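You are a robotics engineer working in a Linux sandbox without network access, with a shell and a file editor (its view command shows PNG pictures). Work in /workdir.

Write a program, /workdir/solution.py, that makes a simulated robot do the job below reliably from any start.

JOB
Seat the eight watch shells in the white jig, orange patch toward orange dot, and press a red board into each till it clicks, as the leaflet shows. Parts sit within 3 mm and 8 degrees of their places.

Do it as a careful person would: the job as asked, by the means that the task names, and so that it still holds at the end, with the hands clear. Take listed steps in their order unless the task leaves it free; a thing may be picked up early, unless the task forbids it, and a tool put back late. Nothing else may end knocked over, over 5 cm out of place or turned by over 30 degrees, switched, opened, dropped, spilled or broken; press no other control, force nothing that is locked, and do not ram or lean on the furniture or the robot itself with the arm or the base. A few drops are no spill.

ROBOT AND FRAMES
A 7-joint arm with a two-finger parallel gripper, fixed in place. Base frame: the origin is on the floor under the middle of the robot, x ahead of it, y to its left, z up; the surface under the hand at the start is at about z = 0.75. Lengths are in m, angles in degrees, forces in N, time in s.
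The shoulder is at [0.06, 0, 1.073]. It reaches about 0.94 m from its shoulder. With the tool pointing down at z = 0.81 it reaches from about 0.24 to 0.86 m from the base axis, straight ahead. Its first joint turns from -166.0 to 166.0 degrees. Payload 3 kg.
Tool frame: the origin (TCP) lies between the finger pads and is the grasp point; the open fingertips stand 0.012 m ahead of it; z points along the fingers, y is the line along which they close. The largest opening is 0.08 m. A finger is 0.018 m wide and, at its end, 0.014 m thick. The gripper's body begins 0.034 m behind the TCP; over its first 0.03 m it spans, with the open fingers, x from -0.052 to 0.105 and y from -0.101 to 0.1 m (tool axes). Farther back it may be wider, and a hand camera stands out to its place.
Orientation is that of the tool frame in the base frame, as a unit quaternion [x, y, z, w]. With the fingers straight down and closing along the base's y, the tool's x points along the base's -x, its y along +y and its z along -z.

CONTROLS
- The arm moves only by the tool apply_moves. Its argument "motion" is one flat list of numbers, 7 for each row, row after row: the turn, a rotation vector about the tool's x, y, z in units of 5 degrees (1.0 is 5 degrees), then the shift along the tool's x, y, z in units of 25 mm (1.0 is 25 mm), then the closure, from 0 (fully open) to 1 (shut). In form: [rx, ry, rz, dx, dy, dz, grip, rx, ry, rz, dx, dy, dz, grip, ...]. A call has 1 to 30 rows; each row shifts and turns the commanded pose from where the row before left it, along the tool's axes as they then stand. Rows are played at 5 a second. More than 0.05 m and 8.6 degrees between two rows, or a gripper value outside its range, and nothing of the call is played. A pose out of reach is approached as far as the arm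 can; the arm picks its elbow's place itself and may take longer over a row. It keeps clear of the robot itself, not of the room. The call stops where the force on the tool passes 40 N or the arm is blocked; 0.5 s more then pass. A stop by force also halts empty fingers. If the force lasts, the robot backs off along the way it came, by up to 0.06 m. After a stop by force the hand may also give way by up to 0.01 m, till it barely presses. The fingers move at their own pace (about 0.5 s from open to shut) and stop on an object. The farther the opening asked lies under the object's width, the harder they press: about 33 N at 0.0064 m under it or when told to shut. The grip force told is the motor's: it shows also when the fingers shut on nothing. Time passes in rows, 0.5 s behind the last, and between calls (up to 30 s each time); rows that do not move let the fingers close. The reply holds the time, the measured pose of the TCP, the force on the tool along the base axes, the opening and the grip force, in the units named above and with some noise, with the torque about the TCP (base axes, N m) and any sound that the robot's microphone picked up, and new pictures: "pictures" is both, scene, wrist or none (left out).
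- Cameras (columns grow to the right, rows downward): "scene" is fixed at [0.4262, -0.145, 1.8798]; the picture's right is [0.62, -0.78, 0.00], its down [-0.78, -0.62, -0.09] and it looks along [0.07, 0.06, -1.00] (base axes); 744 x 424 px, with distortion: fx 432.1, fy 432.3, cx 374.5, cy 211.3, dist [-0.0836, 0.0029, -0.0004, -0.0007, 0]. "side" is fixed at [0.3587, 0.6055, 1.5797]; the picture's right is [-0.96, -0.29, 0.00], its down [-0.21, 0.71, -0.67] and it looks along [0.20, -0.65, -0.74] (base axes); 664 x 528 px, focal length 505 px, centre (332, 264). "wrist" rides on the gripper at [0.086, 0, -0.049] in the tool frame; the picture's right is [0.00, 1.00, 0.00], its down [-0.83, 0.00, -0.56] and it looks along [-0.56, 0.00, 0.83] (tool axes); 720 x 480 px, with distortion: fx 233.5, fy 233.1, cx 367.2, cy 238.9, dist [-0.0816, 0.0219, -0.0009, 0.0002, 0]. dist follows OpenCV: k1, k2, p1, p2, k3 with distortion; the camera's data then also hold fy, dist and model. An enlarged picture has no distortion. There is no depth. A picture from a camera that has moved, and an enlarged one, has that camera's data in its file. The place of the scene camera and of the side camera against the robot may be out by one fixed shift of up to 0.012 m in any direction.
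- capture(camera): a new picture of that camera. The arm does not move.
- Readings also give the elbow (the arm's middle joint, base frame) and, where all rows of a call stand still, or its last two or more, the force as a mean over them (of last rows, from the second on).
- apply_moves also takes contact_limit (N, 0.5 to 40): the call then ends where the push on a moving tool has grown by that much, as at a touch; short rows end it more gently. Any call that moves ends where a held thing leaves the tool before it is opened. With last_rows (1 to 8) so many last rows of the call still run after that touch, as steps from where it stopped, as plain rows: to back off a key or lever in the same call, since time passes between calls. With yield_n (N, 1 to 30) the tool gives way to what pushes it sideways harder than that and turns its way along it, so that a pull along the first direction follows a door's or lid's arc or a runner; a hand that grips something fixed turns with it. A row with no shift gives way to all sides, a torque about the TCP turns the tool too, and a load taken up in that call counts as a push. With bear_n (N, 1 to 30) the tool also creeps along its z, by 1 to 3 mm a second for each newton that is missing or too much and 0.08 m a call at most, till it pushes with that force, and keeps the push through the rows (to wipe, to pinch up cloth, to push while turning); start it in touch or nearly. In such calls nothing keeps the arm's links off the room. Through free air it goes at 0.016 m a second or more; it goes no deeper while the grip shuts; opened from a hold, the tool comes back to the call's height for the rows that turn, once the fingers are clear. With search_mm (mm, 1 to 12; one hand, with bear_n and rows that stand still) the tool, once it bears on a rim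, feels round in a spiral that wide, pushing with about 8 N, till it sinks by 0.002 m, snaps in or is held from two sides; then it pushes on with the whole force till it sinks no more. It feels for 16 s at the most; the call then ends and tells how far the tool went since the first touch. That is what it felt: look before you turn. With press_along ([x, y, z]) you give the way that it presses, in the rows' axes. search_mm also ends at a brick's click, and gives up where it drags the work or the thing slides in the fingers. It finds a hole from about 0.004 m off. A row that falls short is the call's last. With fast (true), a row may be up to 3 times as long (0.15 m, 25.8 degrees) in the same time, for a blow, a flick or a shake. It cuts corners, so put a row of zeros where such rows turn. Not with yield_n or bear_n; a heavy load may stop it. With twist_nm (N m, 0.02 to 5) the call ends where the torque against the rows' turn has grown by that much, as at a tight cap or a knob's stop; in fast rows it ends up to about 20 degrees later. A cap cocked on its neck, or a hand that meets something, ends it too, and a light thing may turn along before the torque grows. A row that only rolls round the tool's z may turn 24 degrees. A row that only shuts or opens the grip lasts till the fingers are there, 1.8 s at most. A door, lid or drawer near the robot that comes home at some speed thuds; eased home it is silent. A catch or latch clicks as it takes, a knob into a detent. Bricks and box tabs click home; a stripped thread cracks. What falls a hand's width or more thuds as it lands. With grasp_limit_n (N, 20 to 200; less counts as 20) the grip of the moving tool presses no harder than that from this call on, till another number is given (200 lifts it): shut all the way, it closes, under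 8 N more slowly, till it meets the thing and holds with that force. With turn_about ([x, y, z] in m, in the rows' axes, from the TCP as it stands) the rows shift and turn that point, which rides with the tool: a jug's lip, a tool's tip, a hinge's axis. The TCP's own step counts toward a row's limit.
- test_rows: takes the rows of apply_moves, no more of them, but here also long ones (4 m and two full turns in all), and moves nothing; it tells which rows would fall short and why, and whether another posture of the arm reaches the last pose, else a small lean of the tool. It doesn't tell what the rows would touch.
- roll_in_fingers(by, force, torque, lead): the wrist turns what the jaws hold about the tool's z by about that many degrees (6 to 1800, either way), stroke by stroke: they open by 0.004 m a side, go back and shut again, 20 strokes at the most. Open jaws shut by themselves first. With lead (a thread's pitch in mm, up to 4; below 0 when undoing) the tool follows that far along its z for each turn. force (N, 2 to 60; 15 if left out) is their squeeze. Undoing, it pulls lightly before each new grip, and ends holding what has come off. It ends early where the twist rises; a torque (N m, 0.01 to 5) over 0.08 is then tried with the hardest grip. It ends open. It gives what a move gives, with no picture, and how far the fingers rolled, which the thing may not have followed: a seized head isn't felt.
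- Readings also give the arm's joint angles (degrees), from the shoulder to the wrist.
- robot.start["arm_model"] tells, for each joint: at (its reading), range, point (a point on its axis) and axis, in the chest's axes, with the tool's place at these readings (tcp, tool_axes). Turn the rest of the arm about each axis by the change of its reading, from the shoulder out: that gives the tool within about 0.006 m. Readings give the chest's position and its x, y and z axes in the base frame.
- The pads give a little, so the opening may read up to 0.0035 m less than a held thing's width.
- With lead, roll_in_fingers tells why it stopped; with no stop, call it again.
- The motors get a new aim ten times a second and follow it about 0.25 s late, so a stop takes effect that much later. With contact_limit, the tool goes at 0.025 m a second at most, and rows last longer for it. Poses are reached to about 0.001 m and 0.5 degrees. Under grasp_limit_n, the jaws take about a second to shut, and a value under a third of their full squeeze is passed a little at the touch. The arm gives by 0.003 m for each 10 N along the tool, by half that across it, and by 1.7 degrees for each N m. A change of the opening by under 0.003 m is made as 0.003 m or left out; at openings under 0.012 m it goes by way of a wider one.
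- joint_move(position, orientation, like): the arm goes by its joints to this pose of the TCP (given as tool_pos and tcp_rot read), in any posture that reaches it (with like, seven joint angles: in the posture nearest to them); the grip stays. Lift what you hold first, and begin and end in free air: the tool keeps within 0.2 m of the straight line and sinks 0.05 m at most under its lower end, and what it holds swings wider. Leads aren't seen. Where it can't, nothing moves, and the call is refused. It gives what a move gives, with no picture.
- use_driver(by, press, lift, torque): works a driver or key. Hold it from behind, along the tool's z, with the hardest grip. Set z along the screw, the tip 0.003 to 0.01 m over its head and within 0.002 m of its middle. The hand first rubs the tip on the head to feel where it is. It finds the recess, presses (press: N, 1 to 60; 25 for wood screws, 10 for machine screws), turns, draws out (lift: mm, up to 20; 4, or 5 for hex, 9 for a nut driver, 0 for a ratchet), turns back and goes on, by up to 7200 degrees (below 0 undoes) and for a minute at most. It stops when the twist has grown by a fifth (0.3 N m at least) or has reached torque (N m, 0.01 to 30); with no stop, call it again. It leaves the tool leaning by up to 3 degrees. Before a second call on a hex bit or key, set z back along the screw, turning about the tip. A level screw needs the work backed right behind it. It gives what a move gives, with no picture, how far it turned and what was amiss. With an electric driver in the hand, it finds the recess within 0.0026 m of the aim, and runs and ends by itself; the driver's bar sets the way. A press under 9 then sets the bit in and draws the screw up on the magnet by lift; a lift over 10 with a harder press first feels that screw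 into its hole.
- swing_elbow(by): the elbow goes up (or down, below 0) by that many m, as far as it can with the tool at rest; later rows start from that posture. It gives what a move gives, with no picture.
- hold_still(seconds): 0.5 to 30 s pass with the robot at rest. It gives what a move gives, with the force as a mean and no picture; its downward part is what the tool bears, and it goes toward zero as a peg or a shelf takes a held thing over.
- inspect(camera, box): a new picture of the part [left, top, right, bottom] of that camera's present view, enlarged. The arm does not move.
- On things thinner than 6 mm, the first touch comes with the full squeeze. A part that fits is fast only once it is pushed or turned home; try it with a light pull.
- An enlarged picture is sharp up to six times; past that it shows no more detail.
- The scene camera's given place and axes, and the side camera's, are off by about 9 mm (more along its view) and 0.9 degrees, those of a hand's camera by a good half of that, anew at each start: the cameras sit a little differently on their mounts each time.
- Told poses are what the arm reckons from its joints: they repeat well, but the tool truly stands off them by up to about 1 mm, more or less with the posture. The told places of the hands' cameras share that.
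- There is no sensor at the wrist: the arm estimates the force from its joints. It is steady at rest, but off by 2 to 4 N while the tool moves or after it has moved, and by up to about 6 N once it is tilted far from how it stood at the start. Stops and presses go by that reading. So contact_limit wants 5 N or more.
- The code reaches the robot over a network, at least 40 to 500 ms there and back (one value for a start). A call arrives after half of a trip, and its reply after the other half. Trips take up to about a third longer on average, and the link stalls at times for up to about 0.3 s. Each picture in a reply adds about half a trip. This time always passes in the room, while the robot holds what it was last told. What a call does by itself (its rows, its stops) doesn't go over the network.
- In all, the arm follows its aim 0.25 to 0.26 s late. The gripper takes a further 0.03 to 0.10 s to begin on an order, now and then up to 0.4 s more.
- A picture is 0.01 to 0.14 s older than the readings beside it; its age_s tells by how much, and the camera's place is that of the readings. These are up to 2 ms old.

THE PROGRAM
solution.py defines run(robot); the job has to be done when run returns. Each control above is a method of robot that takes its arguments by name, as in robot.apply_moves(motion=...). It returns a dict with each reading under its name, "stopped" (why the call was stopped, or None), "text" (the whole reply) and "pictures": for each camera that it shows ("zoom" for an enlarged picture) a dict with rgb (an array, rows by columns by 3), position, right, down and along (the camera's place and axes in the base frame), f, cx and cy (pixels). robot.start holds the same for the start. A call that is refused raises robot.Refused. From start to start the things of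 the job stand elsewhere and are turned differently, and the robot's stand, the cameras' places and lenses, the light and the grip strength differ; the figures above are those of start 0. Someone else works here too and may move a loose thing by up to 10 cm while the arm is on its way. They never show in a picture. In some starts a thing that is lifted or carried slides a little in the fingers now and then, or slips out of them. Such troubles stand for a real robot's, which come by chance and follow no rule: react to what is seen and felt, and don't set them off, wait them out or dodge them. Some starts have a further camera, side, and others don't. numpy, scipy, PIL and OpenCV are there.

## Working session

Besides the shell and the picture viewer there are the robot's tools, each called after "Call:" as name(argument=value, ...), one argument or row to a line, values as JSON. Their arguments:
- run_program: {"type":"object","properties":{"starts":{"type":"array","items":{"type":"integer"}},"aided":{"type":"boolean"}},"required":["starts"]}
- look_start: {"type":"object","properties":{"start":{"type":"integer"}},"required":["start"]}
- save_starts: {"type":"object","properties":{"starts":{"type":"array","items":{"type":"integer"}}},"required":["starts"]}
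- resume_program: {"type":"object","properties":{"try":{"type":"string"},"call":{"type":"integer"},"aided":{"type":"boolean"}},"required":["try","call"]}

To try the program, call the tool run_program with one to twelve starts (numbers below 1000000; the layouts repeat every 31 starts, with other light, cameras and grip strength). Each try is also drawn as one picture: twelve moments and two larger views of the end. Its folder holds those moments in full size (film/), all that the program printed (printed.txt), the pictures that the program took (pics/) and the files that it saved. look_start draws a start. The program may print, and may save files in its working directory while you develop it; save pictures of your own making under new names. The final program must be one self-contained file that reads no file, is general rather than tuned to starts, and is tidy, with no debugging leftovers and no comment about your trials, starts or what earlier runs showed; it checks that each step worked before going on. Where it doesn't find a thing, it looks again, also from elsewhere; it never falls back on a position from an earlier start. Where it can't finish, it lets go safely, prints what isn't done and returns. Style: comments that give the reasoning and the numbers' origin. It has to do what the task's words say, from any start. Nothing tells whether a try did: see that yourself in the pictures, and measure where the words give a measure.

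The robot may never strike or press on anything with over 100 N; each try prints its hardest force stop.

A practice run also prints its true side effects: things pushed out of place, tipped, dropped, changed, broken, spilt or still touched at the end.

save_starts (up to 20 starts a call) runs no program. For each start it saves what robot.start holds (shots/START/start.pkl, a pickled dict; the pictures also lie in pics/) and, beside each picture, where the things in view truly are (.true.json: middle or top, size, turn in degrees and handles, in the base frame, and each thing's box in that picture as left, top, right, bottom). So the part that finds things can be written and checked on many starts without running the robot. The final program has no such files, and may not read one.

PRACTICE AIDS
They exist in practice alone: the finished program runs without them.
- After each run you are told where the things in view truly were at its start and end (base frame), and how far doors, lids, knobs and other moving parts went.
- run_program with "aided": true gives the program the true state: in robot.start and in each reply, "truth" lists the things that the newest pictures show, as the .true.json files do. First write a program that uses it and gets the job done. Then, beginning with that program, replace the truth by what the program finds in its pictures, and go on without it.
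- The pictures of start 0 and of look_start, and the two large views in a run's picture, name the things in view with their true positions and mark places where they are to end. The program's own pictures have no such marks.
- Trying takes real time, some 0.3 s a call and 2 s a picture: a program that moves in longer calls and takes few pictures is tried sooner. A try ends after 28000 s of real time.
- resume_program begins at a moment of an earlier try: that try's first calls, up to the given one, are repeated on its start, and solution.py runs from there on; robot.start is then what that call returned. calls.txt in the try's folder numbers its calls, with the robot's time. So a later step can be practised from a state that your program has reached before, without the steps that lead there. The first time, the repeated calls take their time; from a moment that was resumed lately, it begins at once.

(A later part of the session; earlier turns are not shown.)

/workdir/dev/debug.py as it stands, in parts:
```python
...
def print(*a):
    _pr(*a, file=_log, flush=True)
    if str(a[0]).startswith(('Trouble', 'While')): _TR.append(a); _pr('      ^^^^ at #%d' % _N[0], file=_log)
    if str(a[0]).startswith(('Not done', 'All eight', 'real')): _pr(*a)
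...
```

```bash
cd /workdir && grep -E "heard=\[|heard=[^N]|@@" runs/048_start420/log.txt | cut -c1-220; echo; awk '{printf "%s:%s(%.1f) ", $1, substr($4,1,3), $2-p; p=$2; if (NR%14==0) print " t="$2}' runs/047_start420/calls.txt
```

```text
@@  141.7 WEDGED [ 54.5 -67.7  -0.3] yaw -46.7 tilt 1.5 n [0.3 1.4] [[([0.0, -18.0, 0.0], [0.0, 0.0, 0.0], 9)], [([18.0, 0.0, 0.0], [-0.0, -0.0, -43.0], 20), ([0.0, 0.0, 10.0], [0.0, 25.0, 0.0], 20), ([-9.0, 0.0, 5.0], [
@@  157.9 ease [ -0. -18.   0.] [0. 0. 0.] calls 9 went [ 0.2 -9.5 -0.3] turn 1 w 2.5 grip 38.2
 256.8 #143    follow stopped=None heard=snap F [-5.1, -3.1, 15.3] at [0.6452, 0.1596, 0.7851] j [15.8, 36.0, -0.5, 113.4, 1.0, 30.6, 14.4]
 549.5 #324    follow stopped=None heard=snap F [-5.9, -1.7, 15.0] at [0.6458, 0.0893, 0.7848] j [9.3, 34.3, -0.6, 116.6, 0.8, 29.1, 8.4]
 609.5 #358    follow stopped=None heard=snap F [-4.2, -0.9, 14.8] at [0.6463, 0.0193, 0.7849] j [2.9, 33.7, -1.0, 118.0, 1.4, 28.2, 0.8]
 667.8 #391    follow stopped=None heard=snap F [-4.4, -0.3, 14.6] at [0.646, -0.0505, 0.7849] j [-2.9, 33.8, -1.9, 117.7, 2.0, 28.4, -6.4]
 729.3 #428    follow stopped=None heard=snap F [-4.8, -3.1, 17.4] at [0.5758, 0.1592, 0.7847] j [16.9, 28.5, 0.2, 128.1, -0.5, 23.2, 17.6]
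 777.8 #458    follow stopped=None heard=snap F [-4.8, -0.3, 16.8] at [0.5755, 0.0896, 0.7849] j [9.3, 26.8, 0.4, 131.5, -0.2, 21.4, 9.5]
@@  800.4 NOFIT nest 6 board slack 0 axis 1.5 tilt 144.1 cam 54.1 strain 0.0 [ 0.19 43.78 29.33  5.02]
 870.5 #511    follow stopped=None heard=snap F [-4.1, -0.7, 14.5] at [0.5757, 0.0195, 0.7851] j [1.0, 26.1, 1.0, 132.9, -1.0, 20.9, 2.7]
@@  894.0 NOFIT nest 7 board slack 0 axis 1.3 tilt 144.4 cam 54.4 strain 2.0 [ 0.19 52.58 22.24  4.73]
 964.4 #566    follow stopped=None heard=snap F [-4.3, -0.3, 13.5] at [0.5753, -0.0505, 0.7849] j [-1.7, 26.4, -3.3, 132.5, 4.4, 21.0, -8.8]

1:cap(1.0) 2:app(4.8) 3:cap(0.3) 4:app(3.2) 5:swi(1.5) 6:cap(0.2) 7:app(3.8) 8:cap(0.2) 9:app(6.9) 10:cap(0.3) 11:app(3.1) 12:cap(0.2) 13:app(4.7) 14:cap(0.3)  t=30.5
15:app(5.1) 16:cap(0.3) 17:app(3.3) 18:cap(0.2) 19:app(2.0) 20:app(4.8) 21:app(1.1) 22:cap(0.2) 23:app(4.4) 24:cap(0.2) 25:app(6.9) 26:swi(1.0) 27:cap(0.3) 28:app(4.7)  t=65.0
29:swi(1.0) 30:ins(0.3) 31:app(2.7) 32:swi(1.0) 33:ins(0.2) 34:app(2.8) 35:swi(1.0) 36:ins(0.3) 37:app(3.5) 38:swi(1.0) 39:ins(0.3) 40:app(3.7) 41:ins(0.3) 42:app(5.3)  t=88.4
43:swi(1.4) 44:ins(0.2) 45:app(3.7) 46:ins(0.3) 47:app(2.5) 48:ins(0.3) 49:app(5.4) 50:swi(1.2) 51:ins(0.3) 52:app(7.2) 53:app(1.7) 54:ins(0.3) 55:app(5.4) 56:ins(0.3)  t=118.6
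57:app(18.0) 58:app(1.8) 59:ins(0.2) 60:app(2.7) 61:ins(0.3) 62:app(2.7) 63:ins(0.2) 64:app(2.7) 65:ins(0.2) 66:app(2.7) 67:ins(0.2) 68:app(2.7) 69:ins(0.2) 70:app(2.6)  t=155.8
71:ins(0.3) 72:app(2.7) 73:ins(0.2) 74:app(7.0) 75:app(2.4) 76:ins(0.2) 77:app(4.2) 78:app(5.2) 79:ins(0.2) 80:app(1.7) 81:app(2.8) 82:app(2.2) 83:app(1.4) 84:app(1.7)  t=188.0
85:app(1.8) 86:app(1.7) 87:app(1.8) 88:app(1.7) 89:app(1.7) 90:app(1.8) 91:app(1.7) 92:app(1.8) 93:app(0.9) 94:app(2.0) 95:app(1.3) 96:app(1.1) 97:ins(0.3) 98:app(3.6)  t=211.2
99:ins(0.2) 100:app(1.5) 101:app(3.2) 102:app(1.5) 103:app(1.7) 104:app(1.8) 105:ins(0.2) 106:app(2.0) 107:app(5.6) 108:swi(1.2) 109:ins(0.3) 110:app(1.7) 111:app(2.7) 112:app(2.1)  t=236.9
113:app(2.1) 114:app(1.4) 115:ins(0.2) 116:app(4.0) 117:cap(0.2) 118:app(1.9) 119:ins(0.2) 120:app(1.8) 121:app(1.3) 122:app(1.4) 123:app(1.1) 124:ins(0.2) 125:app(1.8) 126:app(1.7)  t=256.2
127:app(1.7) 128:ins(0.3) 129:app(2.6) 130:app(4.4) 131:ins(0.2) 132:app(1.8) 133:app(2.9) 134:app(2.3) 135:app(2.1) 136:app(1.4) 137:ins(0.2) 138:app(3.9) 139:ins(0.3) 140:app(1.9)  t=282.2
141:ins(0.2) 142:app(1.8) 143:app(1.1) 144:ins(0.2) 145:app(1.7) 146:app(1.8) 147:app(1.7) 148:ins(0.3) 149:app(2.9) 150:app(1.6) 151:ins(0.2) 152:app(1.9) 153:app(1.8) 154:app(0.9)  t=300.3
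155:app(1.1) 156:app(1.0) 157:app(0.9) 158:app(2.4) 159:app(1.7) 160:app(3.8) 161:ins(0.3) 162:app(1.7) 163:app(2.8) 164:app(1.7) 165:app(2.0) 166:app(1.3) 167:ins(0.3) 168:app(4.3)  t=325.6
169:app(1.2) 170:swi(1.3) 171:cap(0.3) 172:app(1.9) 173:ins(0.2) 174:app(1.7) 175:app(1.4) 176:app(1.3) 177:app(1.3) 178:app(1.2) 179:ins(0.2) 180:app(1.7) 181:app(1.8) 182:app(1.7)  t=342.8
183:ins(0.2) 184:app(1.9) 185:app(3.8) 186:ins(0.3) 187:app(1.7) 188:app(2.9) 189:app(1.6) 190:app(2.1) 191:app(1.4) 192:ins(0.2) 193:app(4.3) 194:cap(0.3) 195:app(1.9) 196:ins(0.2)  t=365.6
197:app(1.7) 198:app(1.1) 199:ins(0.3) 200:app(1.7) 201:app(1.7) 202:app(1.8) 203:ins(0.2) 204:app(1.9) 205:app(4.6) 206:ins(0.2) 207:app(1.8) 208:app(2.7) 209:app(1.7) 210:app(2.0)  t=389.0
211:app(1.3) 212:ins(0.2) 213:app(6.2) 214:swi(1.2) 215:cap(0.3) 216:app(1.9) 217:ins(0.2) 218:app(1.7) 219:app(1.4) 220:app(1.1) 221:ins(0.3) 222:app(1.5) 223:app(1.7) 224:app(1.7)  t=409.7
225:ins(0.3) 226:app(1.9) 227:app(6.8) 228:app(1.3) 229:ins(0.2) 230:app(1.7) 231:app(2.8) 232:app(1.7) 233:app(2.2) 234:app(1.3) 235:ins(0.3) 236:app(3.5) 237:cap(0.3) 238:app(1.9)  t=435.9
239:ins(0.2) 240:app(1.7) 241:app(1.3) 242:app(1.4) 243:app(1.1) 244:ins(0.3) 245:app(1.7) 246:app(1.7) 247:app(1.8) 248:ins(0.2) 249:app(1.8) 250:app(4.4) 251:ins(0.3) 252:app(1.7)  t=455.5
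253:app(2.9) 254:app(1.6) 255:app(2.1) 256:app(1.4) 257:ins(0.2) 258:app(5.0) 259:cap(0.2) 260:app(1.9) 261:ins(0.2) 262:app(1.7) 263:app(1.4) 264:app(1.1) 265:ins(0.3) 266:app(1.7)  t=477.2
267:app(1.7) 268:app(1.8) 269:ins(0.2) 270:app(1.8) 271:app(4.6) 272:ins(0.2) 273:app(1.7) 274:app(3.0) 275:app(1.6) 276:app(2.1) 277:app(1.3) 278:ins(0.3) 279:app(7.0) 280:app(1.3)  t=505.8
281:cap(0.3) 282:app(1.8) 283:ins(0.3) 284:app(1.7) 285:app(1.2) 286:ins(0.2) 287:app(1.5) 288:app(1.8) 289:app(1.8) 290:ins(0.2) 291:app(1.6) 292:app(6.0) 293:ins(0.3) 294:app(1.7)  t=526.2
295:app(2.7) 296:app(1.6) 297:app(1.9) 298:app(1.4) 299:ins(0.2) 300:app(5.6) 301:cap(0.2) 302:app(1.9) 303:ins(0.2) 304:app(1.7) 305:app(1.4) 306:ins(0.2) 307:app(1.6) 308:app(1.7)  t=548.5
309:app(1.7) 310:ins(0.3) 311:app(2.6) 312:app(6.8) 313:app(2.1) 314:ins(0.3) 315:app(2.2) 316:app(1.5) 317:app(2.8) 318:app(1.9) 319:app(2.1) 320:app(1.4) 321:ins(0.2) 322:app(6.0)  t=580.4
323:app(1.1) 324:ins(0.3) 325:app(1.9) 326:ins(0.2) 327:app(1.7) 328:app(1.4) 329:app(1.1) 330:ins(0.3) 331:app(1.7) 332:app(1.7) 333:app(1.8) 334:ins(0.2) 335:app(2.9) 336:app(1.6)  t=598.3
337:ins(0.2) 338:app(1.9) 339:app(1.8) 340:app(0.9) 341:app(0.9) 342:app(1.0) 343:app(0.9) 344:app(1.0) 345:app(2.3) 346:app(1.8) 347:app(6.8) 348:app(1.8) 349:ins(0.2) 350:app(1.9)  t=621.7
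351:app(2.8) 352:app(2.2) 353:app(1.9) 354:app(1.4) 355:ins(0.2) 356:app(7.0) 357:app(3.0) 358:ins(0.2) 359:app(1.9) 360:ins(0.3) 361:app(1.7) 362:app(1.3) 363:app(1.2) 364:ins(0.2)  t=647.0
365:app(1.9) 366:app(1.7) 367:app(1.8) 368:ins(0.2) 369:app(3.2) 370:app(1.5) 371:ins(0.2) 372:app(2.0) 373:app(1.7) 374:app(0.9) 375:app(1.0) 376:app(0.9) 377:app(1.0) 378:app(1.0)  t=666.0
379:app(2.4) 380:app(1.8) 381:app(6.8) 382:app(1.5) 383:ins(0.3) 384:app(1.9) 385:app(3.0) 386:app(2.2) 387:app(2.2) 388:app(1.3) 389:ins(0.3) 390:app(6.9) 391:app(3.2) 392:ins(0.2)  t=700.0
393:app(1.9) 394:ins(0.3) 395:app(1.7) 396:app(1.1) 397:ins(0.3) 398:app(1.7) 399:app(1.7) 400:app(1.8) 401:ins(0.2) 402:app(3.0) 403:app(1.7) 404:ins(0.2) 405:app(1.9) 406:app(1.8)  t=719.3
407:app(0.9) 408:app(1.0) 409:app(0.9) 410:app(0.9) 411:app(2.4) 412:app(1.7) 413:app(6.9) 414:app(0.9) 415:ins(0.2) 416:app(1.8) 417:app(2.7) 418:app(2.2) 419:app(2.2) 420:app(1.3)  t=745.3
421:ins(0.3) 422:app(7.0) 423:app(2.1) 424:ins(0.3) 425:app(1.9) 426:ins(0.2) 427:app(1.7) 428:app(1.2) 429:ins(0.2) 430:app(1.7) 431:app(1.7) 432:app(1.8) 433:ins(0.2) 434:app(3.2)  t=768.8
435:app(1.5) 436:ins(0.3) 437:app(1.9) 438:app(1.7) 439:app(1.1) 440:app(0.9) 441:app(1.0) 442:app(0.9) 443:app(1.0) 444:app(2.3) 445:app(2.0) 446:app(5.0) 447:ins(0.3) 448:app(1.8)  t=790.5
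449:app(2.7) 450:app(1.3) 451:app(2.2) 452:app(1.3) 453:ins(0.2) 454:app(4.8) 455:ins(0.3) 456:app(1.9) 457:ins(0.3) 458:app(1.7) 459:app(1.3) 460:app(1.2) 461:ins(0.2) 462:app(1.7)  t=811.6
463:app(1.8) 464:app(1.7) 465:ins(0.3) 466:app(2.9) 467:app(1.8) 468:ins(0.2) 469:app(1.9) 470:app(1.8) 471:app(0.9) 472:app(1.0) 473:app(0.9) 474:app(1.0) 475:app(2.3) 476:app(1.7)  t=831.8
477:app(6.8) 478:app(1.9) 479:swi(1.3) 480:ins(0.3) 481:app(1.7) 482:app(2.7) 483:app(2.0) 484:app(2.1) 485:app(1.4) 486:ins(0.2) 487:app(5.9) 488:swi(1.2) 489:ins(0.2) 490:app(1.5)  t=861.0
491:app(3.2) 492:app(1.3) 493:app(1.8) 494:app(1.7) 495:ins(0.2) 496:app(2.4) 497:app(6.9) 498:app(1.4) 499:ins(0.2) 500:app(1.7) 501:app(3.0) 502:app(2.2) 503:app(2.1) 504:app(1.4)  t=890.5
505:ins(0.2) 506:app(3.8) 507:ins(0.2) 508:app(1.9) 509:ins(0.3) 510:app(1.7) 511:app(1.3) 512:app(1.4) 513:app(1.1) 514:ins(0.3) 515:app(1.5) 516:app(1.7) 517:app(1.8) 518:ins(0.2)  t=907.9
519:app(3.0) 520:app(1.5) 521:ins(0.2) 522:app(1.9) 523:app(1.8) 524:app(0.9) 525:app(1.0) 526:app(0.9) 527:app(1.0) 528:app(2.3) 529:app(1.6) 530:app(6.9) 531:app(1.1) 532:ins(0.2)  t=932.2
533:app(1.9) 534:app(2.9) 535:app(1.8) 536:app(2.1) 537:app(1.4) 538:ins(0.2) 539:app(5.5) 540:swi(1.3) 541:ins(0.2) 542:app(1.6) 543:app(3.1) 544:app(1.6) 545:app(1.7) 546:app(1.7)  t=959.2
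547:ins(0.3) 548:app(2.3) 549:app(6.8) 550:app(1.3) 551:ins(0.3) 552:app(1.7) 553:app(2.7) 554:app(2.3) 555:app(2.1) 556:app(1.4) 557:ins(0.2) 558:app(3.4) 559:ins(0.2) 560:app(1.9)  t=986.1
561:ins(0.2) 562:app(1.8) 563:app(1.1) 564:ins(0.3) 565:app(1.5) 566:app(1.8) 567:app(1.7) 568:ins(0.2) 569:app(3.0) 570:app(1.5) 571:ins(0.3) 572:app(1.9) 573:app(1.7) 574:app(1.0)  t=1004.1
575:app(0.9) 576:app(1.0) 577:app(0.9) 578:app(2.3) 579:app(3.8) 580:ins(0.3) 581:app(2.7) 582:ins(0.3) 583:app(2.7) 584:ins(0.2) 585:app(2.8) 586:ins(0.2) 587:app(4.0) 588:ins(0.2)  t=1026.4
589:app(2.8) 590:ins(0.2) 591:app(2.7) 592:ins(0.3) 593:app(2.7) 594:ins(0.2) 595:app(3.9) 
```

```bash
cd /workdir && awk '{printf "%s:%s(%.1f) ", $1, substr($4,1,3), $2-p; p=$2; if (NR%14==0) print " t="$2}' runs/047_start413/calls.txt | head -30; ls runs/047_start413/pics | head; ls runs/047_start413/pics | wc -l; cat dev/mont.py
```

```text
1:cap(0.9) 2:app(4.6) 3:app(1.0) 4:cap(0.1) 5:app(3.1) 6:swi(1.1) 7:cap(0.2) 8:app(3.3) 9:cap(0.1) 10:app(6.8) 11:cap(0.1) 12:app(2.9) 13:cap(0.1) 14:app(4.6)  t=28.9
15:cap(0.1) 16:app(4.5) 17:cap(0.2) 18:app(2.9) 19:swi(1.2) 20:cap(0.1) 21:app(1.9) 22:app(4.2) 23:cap(0.1) 24:app(4.4) 25:cap(0.1) 26:app(6.7) 27:swi(1.0) 28:cap(0.1)  t=56.4
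29:app(4.7) 30:swi(0.9) 31:ins(0.2) 32:app(2.5) 33:swi(0.9) 34:ins(0.1) 35:app(3.8) 36:swi(0.9) 37:ins(0.1) 38:app(3.2) 39:swi(1.2) 40:ins(0.1) 41:app(2.8) 42:ins(0.1)  t=77.9
43:app(5.3) 44:ins(0.1) 45:app(2.8) 46:ins(0.1) 47:app(3.0) 48:ins(0.1) 49:app(6.9) 50:app(1.0) 51:ins(0.2) 52:app(2.5) 53:ins(0.1) 54:app(2.5) 55:ins(0.1) 56:app(2.5)  t=105.1
57:ins(0.1) 58:app(2.5) 59:ins(0.1) 60:app(2.5) 61:ins(0.1) 62:app(2.5) 63:ins(0.1) 64:app(2.1) 65:ins(0.1) 66:app(3.7) 67:app(5.9) 68:ins(0.1) 69:app(1.5) 70:app(2.6)  t=129.0
71:app(2.2) 72:app(1.8) 73:app(1.2) 74:ins(0.1) 75:app(5.3) 76:swi(1.1) 77:ins(0.1) 78:app(1.4) 79:app(3.2) 80:app(1.4) 81:app(1.6) 82:app(1.7) 83:ins(0.1) 84:app(1.9)  t=152.1
85:app(6.7) 86:app(4.9) 87:swi(1.3) 88:ins(0.1) 89:app(2.4) 90:ins(0.1) 91:app(4.7) 92:ins(0.1) 93:app(6.8) 94:app(1.8) 95:swi(1.4) 96:ins(0.1) 97:app(4.7) 98:ins(0.2)  t=187.4
99:app(1.6) 100:app(1.4) 101:app(4.4) 102:cap(0.2) 103:app(4.3) 104:swi(0.9) 105:cap(0.1) 106:app(6.8) 107:app(1.0) 108:swi(0.9) 109:cap(0.1) 110:app(4.5) 111:swi(0.9) 112:ins(0.2)  t=214.7
113:app(2.5) 114:ins(0.1) 115:app(2.7) 116:ins(0.2) 117:app(3.9) 118:ins(0.1) 119:app(2.7) 120:ins(0.2) 121:app(2.9) 122:ins(0.1) 123:app(4.7) 124:ins(0.1) 125:app(4.6) 126:ins(0.1)  t=239.6
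127:app(2.5) 128:ins(0.1) 129:app(2.5) 130:ins(0.1) 131:app(2.4) 132:ins(0.1) 133:app(2.5) 134:ins(0.1) 135:app(2.5) 136:ins(0.1) 137:app(2.5) 138:ins(0.1) 139:app(2.1) 140:ins(0.1)  t=257.3
141:app(2.9) 142:app(4.3) 143:ins(0.1) 144:app(1.5) 145:app(2.9) 146:app(1.6) 147:app(2.0) 148:app(1.3) 149:ins(0.1) 150:app(3.5) 151:cap(0.1) 152:app(1.8) 153:ins(0.1) 154:app(1.5)  t=281.0
155:app(1.2) 156:app(1.2) 157:app(1.3) 158:app(1.0) 159:ins(0.1) 160:app(1.7) 161:app(1.7) 162:app(1.6) 163:ins(0.1) 164:app(3.1) 165:app(5.5) 166:ins(0.1) 167:app(1.6) 168:app(2.8)  t=304.0
169:app(2.1) 170:app(2.0) 171:app(1.3) 172:ins(0.1) 173:app(5.6) 174:ins(0.1) 175:app(1.7) 176:ins(0.2) 177:app(1.5) 178:app(1.0) 179:ins(0.1) 180:app(1.5) 181:app(1.7) 182:app(1.6)  t=324.5
183:ins(0.1) 184:app(2.8) 185:app(1.4) 186:ins(0.1) 187:app(1.8) 188:app(1.6) 189:app(0.8) 190:app(0.8) 191:app(0.9) 192:app(0.8) 193:app(0.8) 194:app(0.8) 195:app(0.9) 196:app(2.4)  t=340.5
197:app(1.7) 198:app(3.9) 199:ins(0.1) 200:app(1.5) 201:app(2.7) 202:app(1.8) 203:app(1.8) 204:app(1.2) 205:ins(0.2) 206:app(4.1) 207:app(1.1) 208:cap(0.1) 209:app(1.7) 210:ins(0.1)  t=362.5
211:app(1.5) 212:app(1.1) 213:ins(0.1) 214:app(1.5) 215:app(1.6) 216:app(1.6) 217:ins(0.1) 218:app(1.6) 219:app(3.9) 220:ins(0.1) 221:app(1.5) 222:app(2.7) 223:app(1.4) 224:app(1.8)  t=383.0
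225:app(1.2) 226:ins(0.1) 227:app(4.4) 228:cap(0.1) 229:app(1.7) 230:ins(0.1) 231:app(1.4) 232:app(1.2) 233:app(1.0) 234:ins(0.2) 235:app(1.5) 236:app(1.6) 237:app(1.6) 238:ins(0.1)  t=399.2
239:app(1.8) 240:app(4.4) 241:ins(0.2) 242:app(1.5) 243:app(2.8) 244:app(1.5) 245:app(2.0) 246:app(1.2) 247:ins(0.1) 248:app(6.4) 249:swi(1.2) 250:cap(0.1) 251:app(1.7) 252:ins(0.1)  t=424.2
253:app(1.3) 254:app(1.0) 255:ins(0.2) 256:app(1.5) 257:app(1.6) 258:app(1.6) 259:ins(0.2) 260:app(1.5) 261:app(6.6) 262:app(2.5) 263:swi(1.1) 264:ins(0.1) 265:app(1.5) 266:app(2.9)  t=447.8
267:app(1.4) 268:app(1.8) 269:app(1.2) 270:ins(0.1) 271:app(4.0) 272:cap(0.1) 273:app(1.7) 274:ins(0.1) 275:app(1.6) 276:app(1.2) 277:app(1.2) 278:app(1.1) 279:ins(0.1) 280:app(1.3)  t=464.7
281:app(1.6) 282:app(1.6) 283:ins(0.2) 284:app(1.7) 285:app(4.0) 286:ins(0.1) 287:app(1.6) 288:app(2.6) 289:app(1.4) 290:app(2.1) 291:app(1.2) 292:ins(0.1) 293:app(6.8) 294:app(1.8)  t=491.5
295:cap(0.1) 296:app(1.8) 297:ins(0.1) 298:app(1.5) 299:app(1.2) 300:app(1.2) 301:app(1.3) 302:app(1.2) 303:app(1.0) 304:ins(0.1) 305:app(1.6) 306:app(1.6) 307:app(1.6) 308:ins(0.1)  t=505.9
309:app(1.5) 310:app(6.6) 311:app(1.3) 312:ins(0.1) 313:app(1.5) 314:app(2.7) 315:app(1.4) 316:app(2.0) 317:app(1.2) 318:ins(0.2) 319:app(4.9) 320:cap(0.1) 321:app(1.7) 322:ins(0.2)  t=531.3
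323:app(1.5) 324:app(1.2) 325:app(1.2) 326:app(1.1) 327:ins(0.1) 328:app(1.5) 329:app(1.6) 330:app(1.7) 331:ins(0.1) 332:app(1.5) 333:app(4.8) 334:ins(0.2) 335:app(1.5) 336:app(2.9)  t=552.2
337:app(1.4) 338:app(2.0) 339:app(1.2) 340:ins(0.1) 341:app(4.5) 342:swi(1.5) 343:ins(0.1) 344:app(1.5) 345:app(3.0) 346:app(1.4) 347:app(1.7) 348:app(1.6) 349:ins(0.1) 350:app(1.4)  t=573.7
351:app(2.4) 352:ins(0.2) 353:app(1.5) 354:app(2.8) 355:app(1.5) 356:app(2.0) 357:app(1.2) 358:ins(0.1) 359:app(4.4) 360:cap(0.1) 361:app(1.7) 362:ins(0.1) 363:app(1.6) 364:app(1.2)  t=594.5
365:app(1.3) 366:app(1.0) 367:ins(0.1) 368:app(1.5) 369:app(1.6) 370:app(1.7) 371:ins(0.1) 372:app(3.1) 373:app(3.2) 374:swi(1.1) 375:ins(0.2) 376:app(1.5) 377:app(2.8) 378:app(1.7)  t=615.4
379:app(1.8) 380:app(1.2) 381:ins(0.1) 382:app(4.0) 383:ins(0.1) 384:app(1.7) 385:ins(0.2) 386:app(1.5) 387:app(1.2) 388:app(1.3) 389:app(1.2) 390:app(1.2) 391:app(1.0) 392:ins(0.1)  t=632.0
393:app(1.4) 394:app(1.6) 395:app(1.6) 396:ins(0.2) 397:app(2.7) 398:swi(1.2) 399:app(1.5) 400:ins(0.1) 401:app(1.7) 402:app(1.6) 403:app(0.9) 404:app(0.8) 405:app(0.8) 406:app(0.8)  t=648.9
407:app(0.9) 408:app(0.8) 409:app(2.2) 410:app(2.3) 411:app(6.7) 412:app(1.0) 413:ins(0.2) 414:app(1.5) 415:app(2.6) 416:app(2.0) 417:app(2.0) 418:app(1.2) 419:ins(0.1) 420:app(6.8)  t=679.2
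000_scene.json
000_scene.png
000_side.json
000_side.png
000_wrist.json
000_wrist.png
001_scene.json
001_scene.png
005_wrist.json
005_wrist.png
386
import sys,cv2,numpy as np
def mont(ims,cols,w=None,out='/tmp/m.png'):
    ims=[cv2.imread(i) if isinstance(i,str) else i for i in ims]
    if w: ims=[cv2.resize(i,(w,int(i.shape[0]*w/i.shape[1])),interpolation=cv2.INTER_AREA if w<i.shape[1] else cv2.INTER_CUBIC) for i in ims]
    H=max(i.shape[0] for i in ims);W=max(i.shape[1] for i in ims)
    rows=(len(ims)+cols-1)//cols
    M=np.zeros((H*rows,W*cols,3),np.uint8)
    for k,i in enumerate(ims):
        if i.ndim==2: i=cv2.cvtColor(i,cv2.COLOR_GRAY2BGR)
        M[k//cols*H:k//cols*H+i.shape[0],k%cols*W:k%cols*W+i.shape[1]]=i
    cv2.imwrite(out,M)
if __name__=='__main__':
    mont(sys.argv[3:],int(sys.argv[1]),int(sys.argv[2]) or None)
```

```bash
cd /workdir && cat > solution.py <<'E'
def run(robot):
    print(robot.start["text"][:1200]); print(robot.start.get("stopped"))
E
```

```text
(no output)
```

Call:
resume_program(
  try="047_start420",
  call=57,
)

```text
start 420: the program ran to its end; ended at 137 s after 0 calls; force stops 0; side effects: none; picture: runs/049_start420/film.png
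truly, at the start (base frame, m): bare watch shell middle [0.496, 0.455, 0.759], turned -102.0 degrees; bare watch shell middle [0.472, 0.385, 0.759], turned -109.0 degrees; bare watch shell middle [0.549, 0.436, 0.759], turned 60.0 degrees; bare watch shell middle [0.525, 0.366, 0.759], turned -111.0 degrees; bare watch shell middle [0.602, 0.418, 0.759], turned -120.0 degrees; bare watch shell middle [0.578, 0.348, 0.759], turned 75.0 degrees; bare watch shell middle [0.655, 0.4, 0.759], turned -111.0 degrees; bare watch shell middle [0.631, 0.33, 0.759], turned -100.0 degrees; red watch board middle [0.541, -0.147, 0.761], turned 90.0 degrees; red watch board middle [0.537, -0.214, 0.761], turned 86.0 degrees; red watch board middle [0.531, -0.001, 0.773], turned -137.0 degrees; red watch board middle [0.705, -0.399, 0.771], turned -46.0 degrees; red watch board middle [0.457, -0.14, 0.761], turned 146.0 degrees; red watch board middle [0.768, -0.444, 0.764], turned -60.0 degrees; red watch board middle [0.515, -0.383, 0.763], turned -146.0 degrees; red watch board middle [0.713, -0.031, 0.761], turned -172.0 degrees
truly, at the end (base frame, m): bare watch shell middle [0.496, 0.455, 0.759], turned -102.0 degrees; bare watch shell middle [0.472, 0.385, 0.759], turned -109.0 degrees; bare watch shell middle [0.549, 0.436, 0.759], turned 60.0 degrees; bare watch shell middle [0.525, 0.366, 0.759], turned -111.0 degrees; bare watch shell middle [0.602, 0.418, 0.759], turned -120.0 degrees; bare watch shell middle [0.578, 0.348, 0.759], turned 75.0 degrees; bare watch shell middle [0.655, 0.4, 0.759], turned -111.0 degrees; bare watch shell middle [0.631, 0.33, 0.759], turned -100.0 degrees; red watch board middle [0.541, -0.147, 0.761], turned 90.0 degrees; red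 watch board middle [0.537, -0.214, 0.761], turned 86.0 degrees; red watch board middle [0.531, -0.001, 0.773], turned -137.0 degrees; red watch board middle [0.705, -0.399, 0.771], turned -46.0 degrees; red watch board middle [0.457, -0.14, 0.761], turned 146.0 degrees; red watch board middle [0.768, -0.444, 0.764], turned -60.0 degrees; red watch board middle [0.515, -0.383, 0.763], turned -146.0 degrees; red watch board middle [0.713, -0.031, 0.761], turned -172.0 degrees
time_s: 136.6
tool_pos: [0.639, 0.2811, 0.8756]
tcp_rot: [-0.002, 1.0, -0.002, -0.003]
ft_force: [1.1, -1.6, -2.4]
moment: [0.26, 0.03, -0.14]
gripper_width: 0.08
gripper_force: 0.1
joint angles: [15.8, 31.1, 10.9, 105.5, -8.1, 44.4, 30.9]
elbow: [0.279, 0.0782, 1.3021]
joints allow a turn about the tool's z of: [120.0, -270.0]
chest position: [0.0002, -0.0001, 1.073]
chest axes: [[1.0, 0.0, 0.0], [0.0, 1.0, 0.0], [0.0, 0.0, 1.0]]
None
```

Call:
resume_program(
  try="047_start420",
  call=96,
)

```text
start 420: the program ran to its end; ended at 207 s after 0 calls; force stops 0; side effects: kit board is still touched; picture: runs/050_start420/film.png
truly, at the start (base frame, m): bare watch shell middle [0.496, 0.455, 0.759], turned -102.0 degrees; bare watch shell middle [0.472, 0.385, 0.759], turned -109.0 degrees; bare watch shell middle [0.549, 0.436, 0.759], turned 60.0 degrees; bare watch shell middle [0.525, 0.366, 0.759], turned -111.0 degrees; bare watch shell middle [0.602, 0.418, 0.759], turned -120.0 degrees; bare watch shell middle [0.578, 0.348, 0.759], turned 75.0 degrees; bare watch shell middle [0.655, 0.4, 0.759], turned -111.0 degrees; bare watch shell middle [0.631, 0.33, 0.759], turned -100.0 degrees; red watch board middle [0.541, -0.147, 0.761], turned 90.0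 degrees; red watch board middle [0.537, -0.214, 0.761], turned 86.0 degrees; red watch board middle [0.531, -0.001, 0.773], turned -137.0 degrees; red watch board middle [0.705, -0.399, 0.771], turned -46.0 degrees; red watch board middle [0.457, -0.14, 0.761], turned 146.0 degrees; red watch board middle [0.768, -0.444, 0.764], turned -60.0 degrees; red watch board middle [0.515, -0.383, 0.763], turned -146.0 degrees; red watch board middle [0.713, -0.031, 0.761], turned -172.0 degrees
truly, at the end (base frame, m): bare watch shell middle [0.496, 0.455, 0.759], turned -102.0 degrees; bare watch shell middle [0.472, 0.385, 0.759], turned -109.0 degrees; bare watch shell middle [0.549, 0.436, 0.759], turned 60.0 degrees; bare watch shell middle [0.525, 0.366, 0.759], turned -111.0 degrees; bare watch shell middle [0.602, 0.418, 0.759], turned -120.0 degrees; bare watch shell middle [0.578, 0.348, 0.759], turned 75.0 degrees; bare watch shell middle [0.655, 0.4, 0.759], turned -111.0 degrees; bare watch shell middle [0.631, 0.33, 0.759], turned -100.0 degrees; red watch board middle [0.541, -0.147, 0.761], turned 90.0 degrees; red watch board middle [0.537, -0.214, 0.761], turned 86.0 degrees; red watch board middle [0.519, -0.002, 0.804], turned -137.0 degrees; red watch board middle [0.705, -0.399, 0.771], turned -46.0 degrees; red watch board middle [0.457, -0.14, 0.761], turned 146.0 degrees; red watch board middle [0.768, -0.444, 0.764], turned -60.0 degrees; red watch board middle [0.515, -0.383, 0.763], turned -146.0 degrees; red watch board middle [0.713, -0.031, 0.761], turned -172.0 degrees
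time_s: 207.3
tool_pos: [0.5093, -0.0228, 0.8179]
tcp_rot: [0.335, 0.928, 0.15, -0.066]
ft_force: [0.3, -1.6, -1.6]
moment: [0.27, 0.07, -0.08]
gripper_width: 0.0025
gripper_force: 37.8
joint angles: [-23.7, 16.0, 17.4, 142.6, 29.6, 29.0, 6.0]
elbow: [0.219, -0.0428, 1.3551]
joints allow a turn about the tool's z of: [120.0, -280.0]
chest position: [0.0002, -0.0001, 1.073]
chest axes: [[1.0, 0.0, 0.0], [0.0, 1.0, 0.0], [0.0, 0.0, 1.0]]
None
```

Call:
resume_program(
  try="047_start420",
  call=594,
)

```text
start 420: the program ran to its end; ended at 1046 s after 0 calls; force stops 1, the hardest at 40 N; side effects: none; picture: runs/051_start420/film.png
truly, at the start (base frame, m): bare watch shell middle [0.496, 0.455, 0.759], turned -102.0 degrees; bare watch shell middle [0.472, 0.385, 0.759], turned -109.0 degrees; bare watch shell middle [0.549, 0.436, 0.759], turned 60.0 degrees; bare watch shell middle [0.525, 0.366, 0.759], turned -111.0 degrees; bare watch shell middle [0.602, 0.418, 0.759], turned -120.0 degrees; bare watch shell middle [0.578, 0.348, 0.759], turned 75.0 degrees; bare watch shell middle [0.655, 0.4, 0.759], turned -111.0 degrees; bare watch shell middle [0.631, 0.33, 0.759], turned -100.0 degrees; red watch board middle [0.541, -0.147, 0.761], turned 90.0 degrees; red watch board middle [0.537, -0.214, 0.761], turned 86.0 degrees; red watch board middle [0.531, -0.001, 0.773], turned -137.0 degrees; red watch board middle [0.705, -0.399, 0.771], turned -46.0 degrees; red watch board middle [0.457, -0.14, 0.761], turned 146.0 degrees; red watch board middle [0.768, -0.444, 0.764], turned -60.0 degrees; red watch board middle [0.515, -0.383, 0.763], turned -146.0 degrees; red watch board middle [0.713, -0.031, 0.761], turned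 -172.0 degrees
truly, at the end (base frame, m): bare watch shell middle [0.575, 0.089, 0.771], turned -90.0 degrees; bare watch shell middle [0.576, -0.052, 0.771], turned -90.0 degrees; bare watch shell middle [0.576, 0.019, 0.771], turned -90.0 degrees; bare watch shell middle [0.576, 0.159, 0.771], turned -90.0 degrees; bare watch shell middle [0.645, 0.158, 0.771], turned -90.0 degrees; bare watch shell middle [0.645, -0.051, 0.771], turned -90.0 degrees; bare watch shell middle [0.646, 0.089, 0.771], turned -90.0 degrees; bare watch shell middle [0.645, 0.018, 0.771], turned -90.0 degrees; red watch board middle [0.637, -0.058, 0.782], turned -91.0 degrees; red watch board middle [0.511, -0.083, 0.757], turned 176.0 degrees; red watch board middle [0.637, 0.151, 0.781], turned -91.0 degrees; red watch board middle [0.569, 0.012, 0.783], turned -90.0 degrees; red watch board middle [0.568, 0.152, 0.783], turned -92.0 degrees; red watch board middle [0.568, -0.059, 0.782], turned -89.0 degrees; red watch board middle [0.638, 0.082, 0.783], turned -92.0 degrees; red watch board middle [0.568, 0.081, 0.782], turned -88.0 degrees
4.73 times; it has an f, cx and cy of its own
None
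```

Call:
resume_program(
  try="047_start420",
  call=344,
)

```text
start 420: the program ran to its end; ended at 609 s after 0 calls; force stops 0; side effects: kit board is still touched; picture: runs/052_start420/film.png
truly, at the start (base frame, m): bare watch shell middle [0.496, 0.455, 0.759], turned -102.0 degrees; bare watch shell middle [0.472, 0.385, 0.759], turned -109.0 degrees; bare watch shell middle [0.549, 0.436, 0.759], turned 60.0 degrees; bare watch shell middle [0.525, 0.366, 0.759], turned -111.0 degrees; bare watch shell middle [0.602, 0.418, 0.759], turned -120.0 degrees; bare watch shell middle [0.578, 0.348, 0.759], turned 75.0 degrees; bare watch shell middle [0.655, 0.4, 0.759], turned -111.0 degrees; bare watch shell middle [0.631, 0.33, 0.759], turned -100.0 degrees; red watch board middle [0.541, -0.147, 0.761], turned 90.0 degrees; red watch board middle [0.537, -0.214, 0.761], turned 86.0 degrees; red watch board middle [0.531, -0.001, 0.773], turned -137.0 degrees; red watch board middle [0.705, -0.399, 0.771], turned -46.0 degrees; red watch board middle [0.457, -0.14, 0.761], turned 146.0 degrees; red watch board middle [0.768, -0.444, 0.764], turned -60.0 degrees; red watch board middle [0.515, -0.383, 0.763], turned -146.0 degrees; red watch board middle [0.713, -0.031, 0.761], turned -172.0 degrees
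truly, at the end (base frame, m): bare watch shell middle [0.575, 0.088, 0.771], turned -90.0 degrees; bare watch shell middle [0.575, -0.052, 0.771], turned -90.0 degrees; bare watch shell middle [0.575, 0.018, 0.771], turned -90.0 degrees; bare watch shell middle [0.575, 0.157, 0.771], turned -90.0 degrees; bare watch shell middle [0.645, 0.158, 0.771], turned -90.0 degrees; bare watch shell middle [0.645, -0.052, 0.771], turned -90.0 degrees; bare watch shell middle [0.645, 0.088, 0.771], turned -91.0 degrees; bare watch shell middle [0.645, 0.018, 0.771], turned -90.0 degrees; red watch board middle [0.541, -0.147, 0.761], turned 90.0 degrees; red watch board middle [0.537, -0.214, 0.761], turned 86.0 degrees; red watch board middle [0.637, 0.151, 0.781], turned -91.0 degrees; red watch board middle [0.705, -0.399, 0.771], turned -46.0 degrees; red watch board middle [0.457, -0.14, 0.761], turned 146.0 degrees; red watch board middle [0.768, -0.444, 0.764], turned -60.0 degrees; red watch board middle [0.637, 0.081, 0.781], turned -92.0 degrees; red watch board middle [0.713, -0.031, 0.761], turned -172.0 degrees
time_s: 608.5
tool_pos: [0.6456, 0.0884, 0.7849]
tcp_rot: [-0.001, 1.0, 0.003, 0.001]
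ft_force: [-5.5, -0.7, 15.9]
moment: [-0.13, 0.16, 0.08]
gripper_width: 0.0
gripper_force: 25.9
joint angles: [6.0, 34.4, 2.4, 116.7, -2.3, 28.9, 10.0]
elbow: [0.305, 0.0292, 1.2871]
joints allow a turn about the tool's z of: [150.0, -250.0]
chest position: [-0.0003, -0.0002, 1.073]
chest axes: [[1.0, 0.0, 0.0005], [0.0, 1.0, 0.0001], [-0.0005, -0.0001, 1.0]]
heard: snap
None
```

Call:
resume_program(
  try="047_start420",
  call=388,
)

```text
start 420: the program ran to its end; ended at 691 s after 0 calls; force stops 0; side effects: kit board is still touched; picture: runs/053_start420/film.png
truly, at the start (base frame, m): bare watch shell middle [0.496, 0.455, 0.759], turned -102.0 degrees; bare watch shell middle [0.472, 0.385, 0.759], turned -109.0 degrees; bare watch shell middle [0.549, 0.436, 0.759], turned 60.0 degrees; bare watch shell middle [0.525, 0.366, 0.759], turned -111.0 degrees; bare watch shell middle [0.602, 0.418, 0.759], turned -120.0 degrees; bare watch shell middle [0.578, 0.348, 0.759], turned 75.0 degrees; bare watch shell middle [0.655, 0.4, 0.759], turned -111.0 degrees; bare watch shell middle [0.631, 0.33, 0.759], turned -100.0 degrees; red watch board middle [0.541, -0.147, 0.761], turned 90.0 degrees; red watch board middle [0.537, -0.214, 0.761], turned 86.0 degrees; red watch board middle [0.531, -0.001, 0.773], turned -137.0 degrees; red watch board middle [0.705, -0.399, 0.771], turned -46.0 degrees; red watch board middle [0.457, -0.14, 0.761], turned 146.0 degrees; red watch board middle [0.768, -0.444, 0.764], turned -60.0 degrees; red watch board middle [0.515, -0.383, 0.763], turned -146.0 degrees; red watch board middle [0.713, -0.031, 0.761], turned -172.0 degrees
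truly, at the end (base frame, m): bare watch shell middle [0.575, 0.088, 0.771], turned -90.0 degrees; bare watch shell middle [0.575, -0.052, 0.771], turned -90.0 degrees; bare watch shell middle [0.575, 0.018, 0.771], turned -90.0 degrees; bare watch shell middle [0.575, 0.157, 0.771], turned -90.0 degrees; bare watch shell middle [0.645, 0.158, 0.771], turned -90.0 degrees; bare watch shell middle [0.645, -0.052, 0.771], turned -90.0 degrees; bare watch shell middle [0.645, 0.088, 0.771], turned -91.0 degrees; bare watch shell middle [0.646, 0.019, 0.771], turned -90.0 degrees; red watch board middle [0.539, -0.148, 0.794], turned 90.0 degrees; red watch board middle [0.638, 0.011, 0.781], turned -90.0 degrees; red watch board middle [0.637, 0.151, 0.781], turned -91.0 degrees; red watch board middle [0.705, -0.399, 0.771], turned -46.0 degrees; red watch board middle [0.457, -0.14, 0.761], turned 146.0 degrees; red watch board middle [0.768, -0.444, 0.764], turned -60.0 degrees; red watch board middle [0.637, 0.081, 0.781], turned -92.0 degrees; red watch board middle [0.713, -0.031, 0.761], turned -172.0 degrees
time_s: 691.3
tool_pos: [0.5307, -0.1258, 0.8065]
tcp_rot: [0.991, 0.049, 0.006, 0.122]
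ft_force: [-1.0, 0.0, -0.7]
moment: [0.04, -0.18, -0.02]
gripper_width: 0.0028
gripper_force: 19.8
joint angles: [-31.2, 20.8, 14.7, 138.0, -49.5, 23.9, -157.3]
elbow: [0.231, -0.0788, 1.3401]
joints allow a turn about the tool's z of: [360.0, -60.0]
chest position: [0.0002, -0.0001, 1.073]
chest axes: [[1.0, 0.0, 0.0], [0.0, 1.0, 0.0], [0.0, 0.0, 1.0]]
None
```

Call:
resume_program(
  try="047_start420",
  call=485,
)

```text
start 420: the program ran to its end; ended at 856 s after 0 calls; force stops 0; side effects: kit board is still touched; picture: runs/054_start420/film.png
truly, at the start (base frame, m): bare watch shell middle [0.496, 0.455, 0.759], turned -102.0 degrees; bare watch shell middle [0.472, 0.385, 0.759], turned -109.0 degrees; bare watch shell middle [0.549, 0.436, 0.759], turned 60.0 degrees; bare watch shell middle [0.525, 0.366, 0.759], turned -111.0 degrees; bare watch shell middle [0.602, 0.418, 0.759], turned -120.0 degrees; bare watch shell middle [0.578, 0.348, 0.759], turned 75.0 degrees; bare watch shell middle [0.655, 0.4, 0.759], turned -111.0 degrees; bare watch shell middle [0.631, 0.33, 0.759], turned -100.0 degrees; red watch board middle [0.541, -0.147, 0.761], turned 90.0 degrees; red watch board middle [0.537, -0.214, 0.761], turned 86.0 degrees; red watch board middle [0.531, -0.001, 0.773], turned -137.0 degrees; red watch board middle [0.705, -0.399, 0.771], turned -46.0 degrees; red watch board middle [0.457, -0.14, 0.761], turned 146.0 degrees; red watch board middle [0.768, -0.444, 0.764], turned -60.0 degrees; red watch board middle [0.515, -0.383, 0.763], turned -146.0 degrees; red watch board middle [0.713, -0.031, 0.761], turned -172.0 degrees
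truly, at the end (base frame, m): bare watch shell middle [0.576, 0.089, 0.771], turned -90.0 degrees; bare watch shell middle [0.575, -0.052, 0.771], turned -90.0 degrees; bare watch shell middle [0.575, 0.018, 0.771], turned -90.0 degrees; bare watch shell middle [0.576, 0.159, 0.771], turned -90.0 degrees; bare watch shell middle [0.645, 0.158, 0.771], turned -90.0 degrees; bare watch shell middle [0.645, -0.051, 0.771], turned -90.0 degrees; bare watch shell middle [0.645, 0.088, 0.771], turned -91.0 degrees; bare watch shell middle [0.646, 0.019, 0.771], turned -90.0 degrees; red watch board middle [0.638, -0.059, 0.781], turned -89.0 degrees; red watch board middle [0.638, 0.011, 0.781], turned -90.0 degrees; red watch board middle [0.637, 0.151, 0.781], turned -91.0 degrees; red watch board middle [0.705, -0.399, 0.805], turned -44.0 degrees; red watch board middle [0.568, 0.151, 0.781], turned -87.0 degrees; red watch board middle [0.768, -0.444, 0.764], turned -60.0 degrees; red watch board middle [0.637, 0.081, 0.781], turned -92.0 degrees; red watch board middle [0.568, 0.072, 0.784], turned -79.0 degrees
time_s: 856.3
tool_pos: [0.7273, -0.4077, 0.8032]
tcp_rot: [0.944, -0.328, 0.033, 0.009]
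ft_force: [0.7, -0.5, -1.4]
moment: [0.17, 0.07, 0.01]
gripper_width: 0.0164
gripper_force: 18.2
joint angles: [-36.4, 61.7, 8.1, 62.9, -9.0, 52.1, -169.2]
elbow: [0.322, -0.1788, 1.1511]
joints allow a turn about the tool's z of: [310.0, -50.0]
chest position: [0.0002, -0.0001, 1.073]
chest axes: [[1.0, 0.0, 0.0], [0.0, 1.0, 0.0], [0.0, 0.0, 1.0]]
None
```

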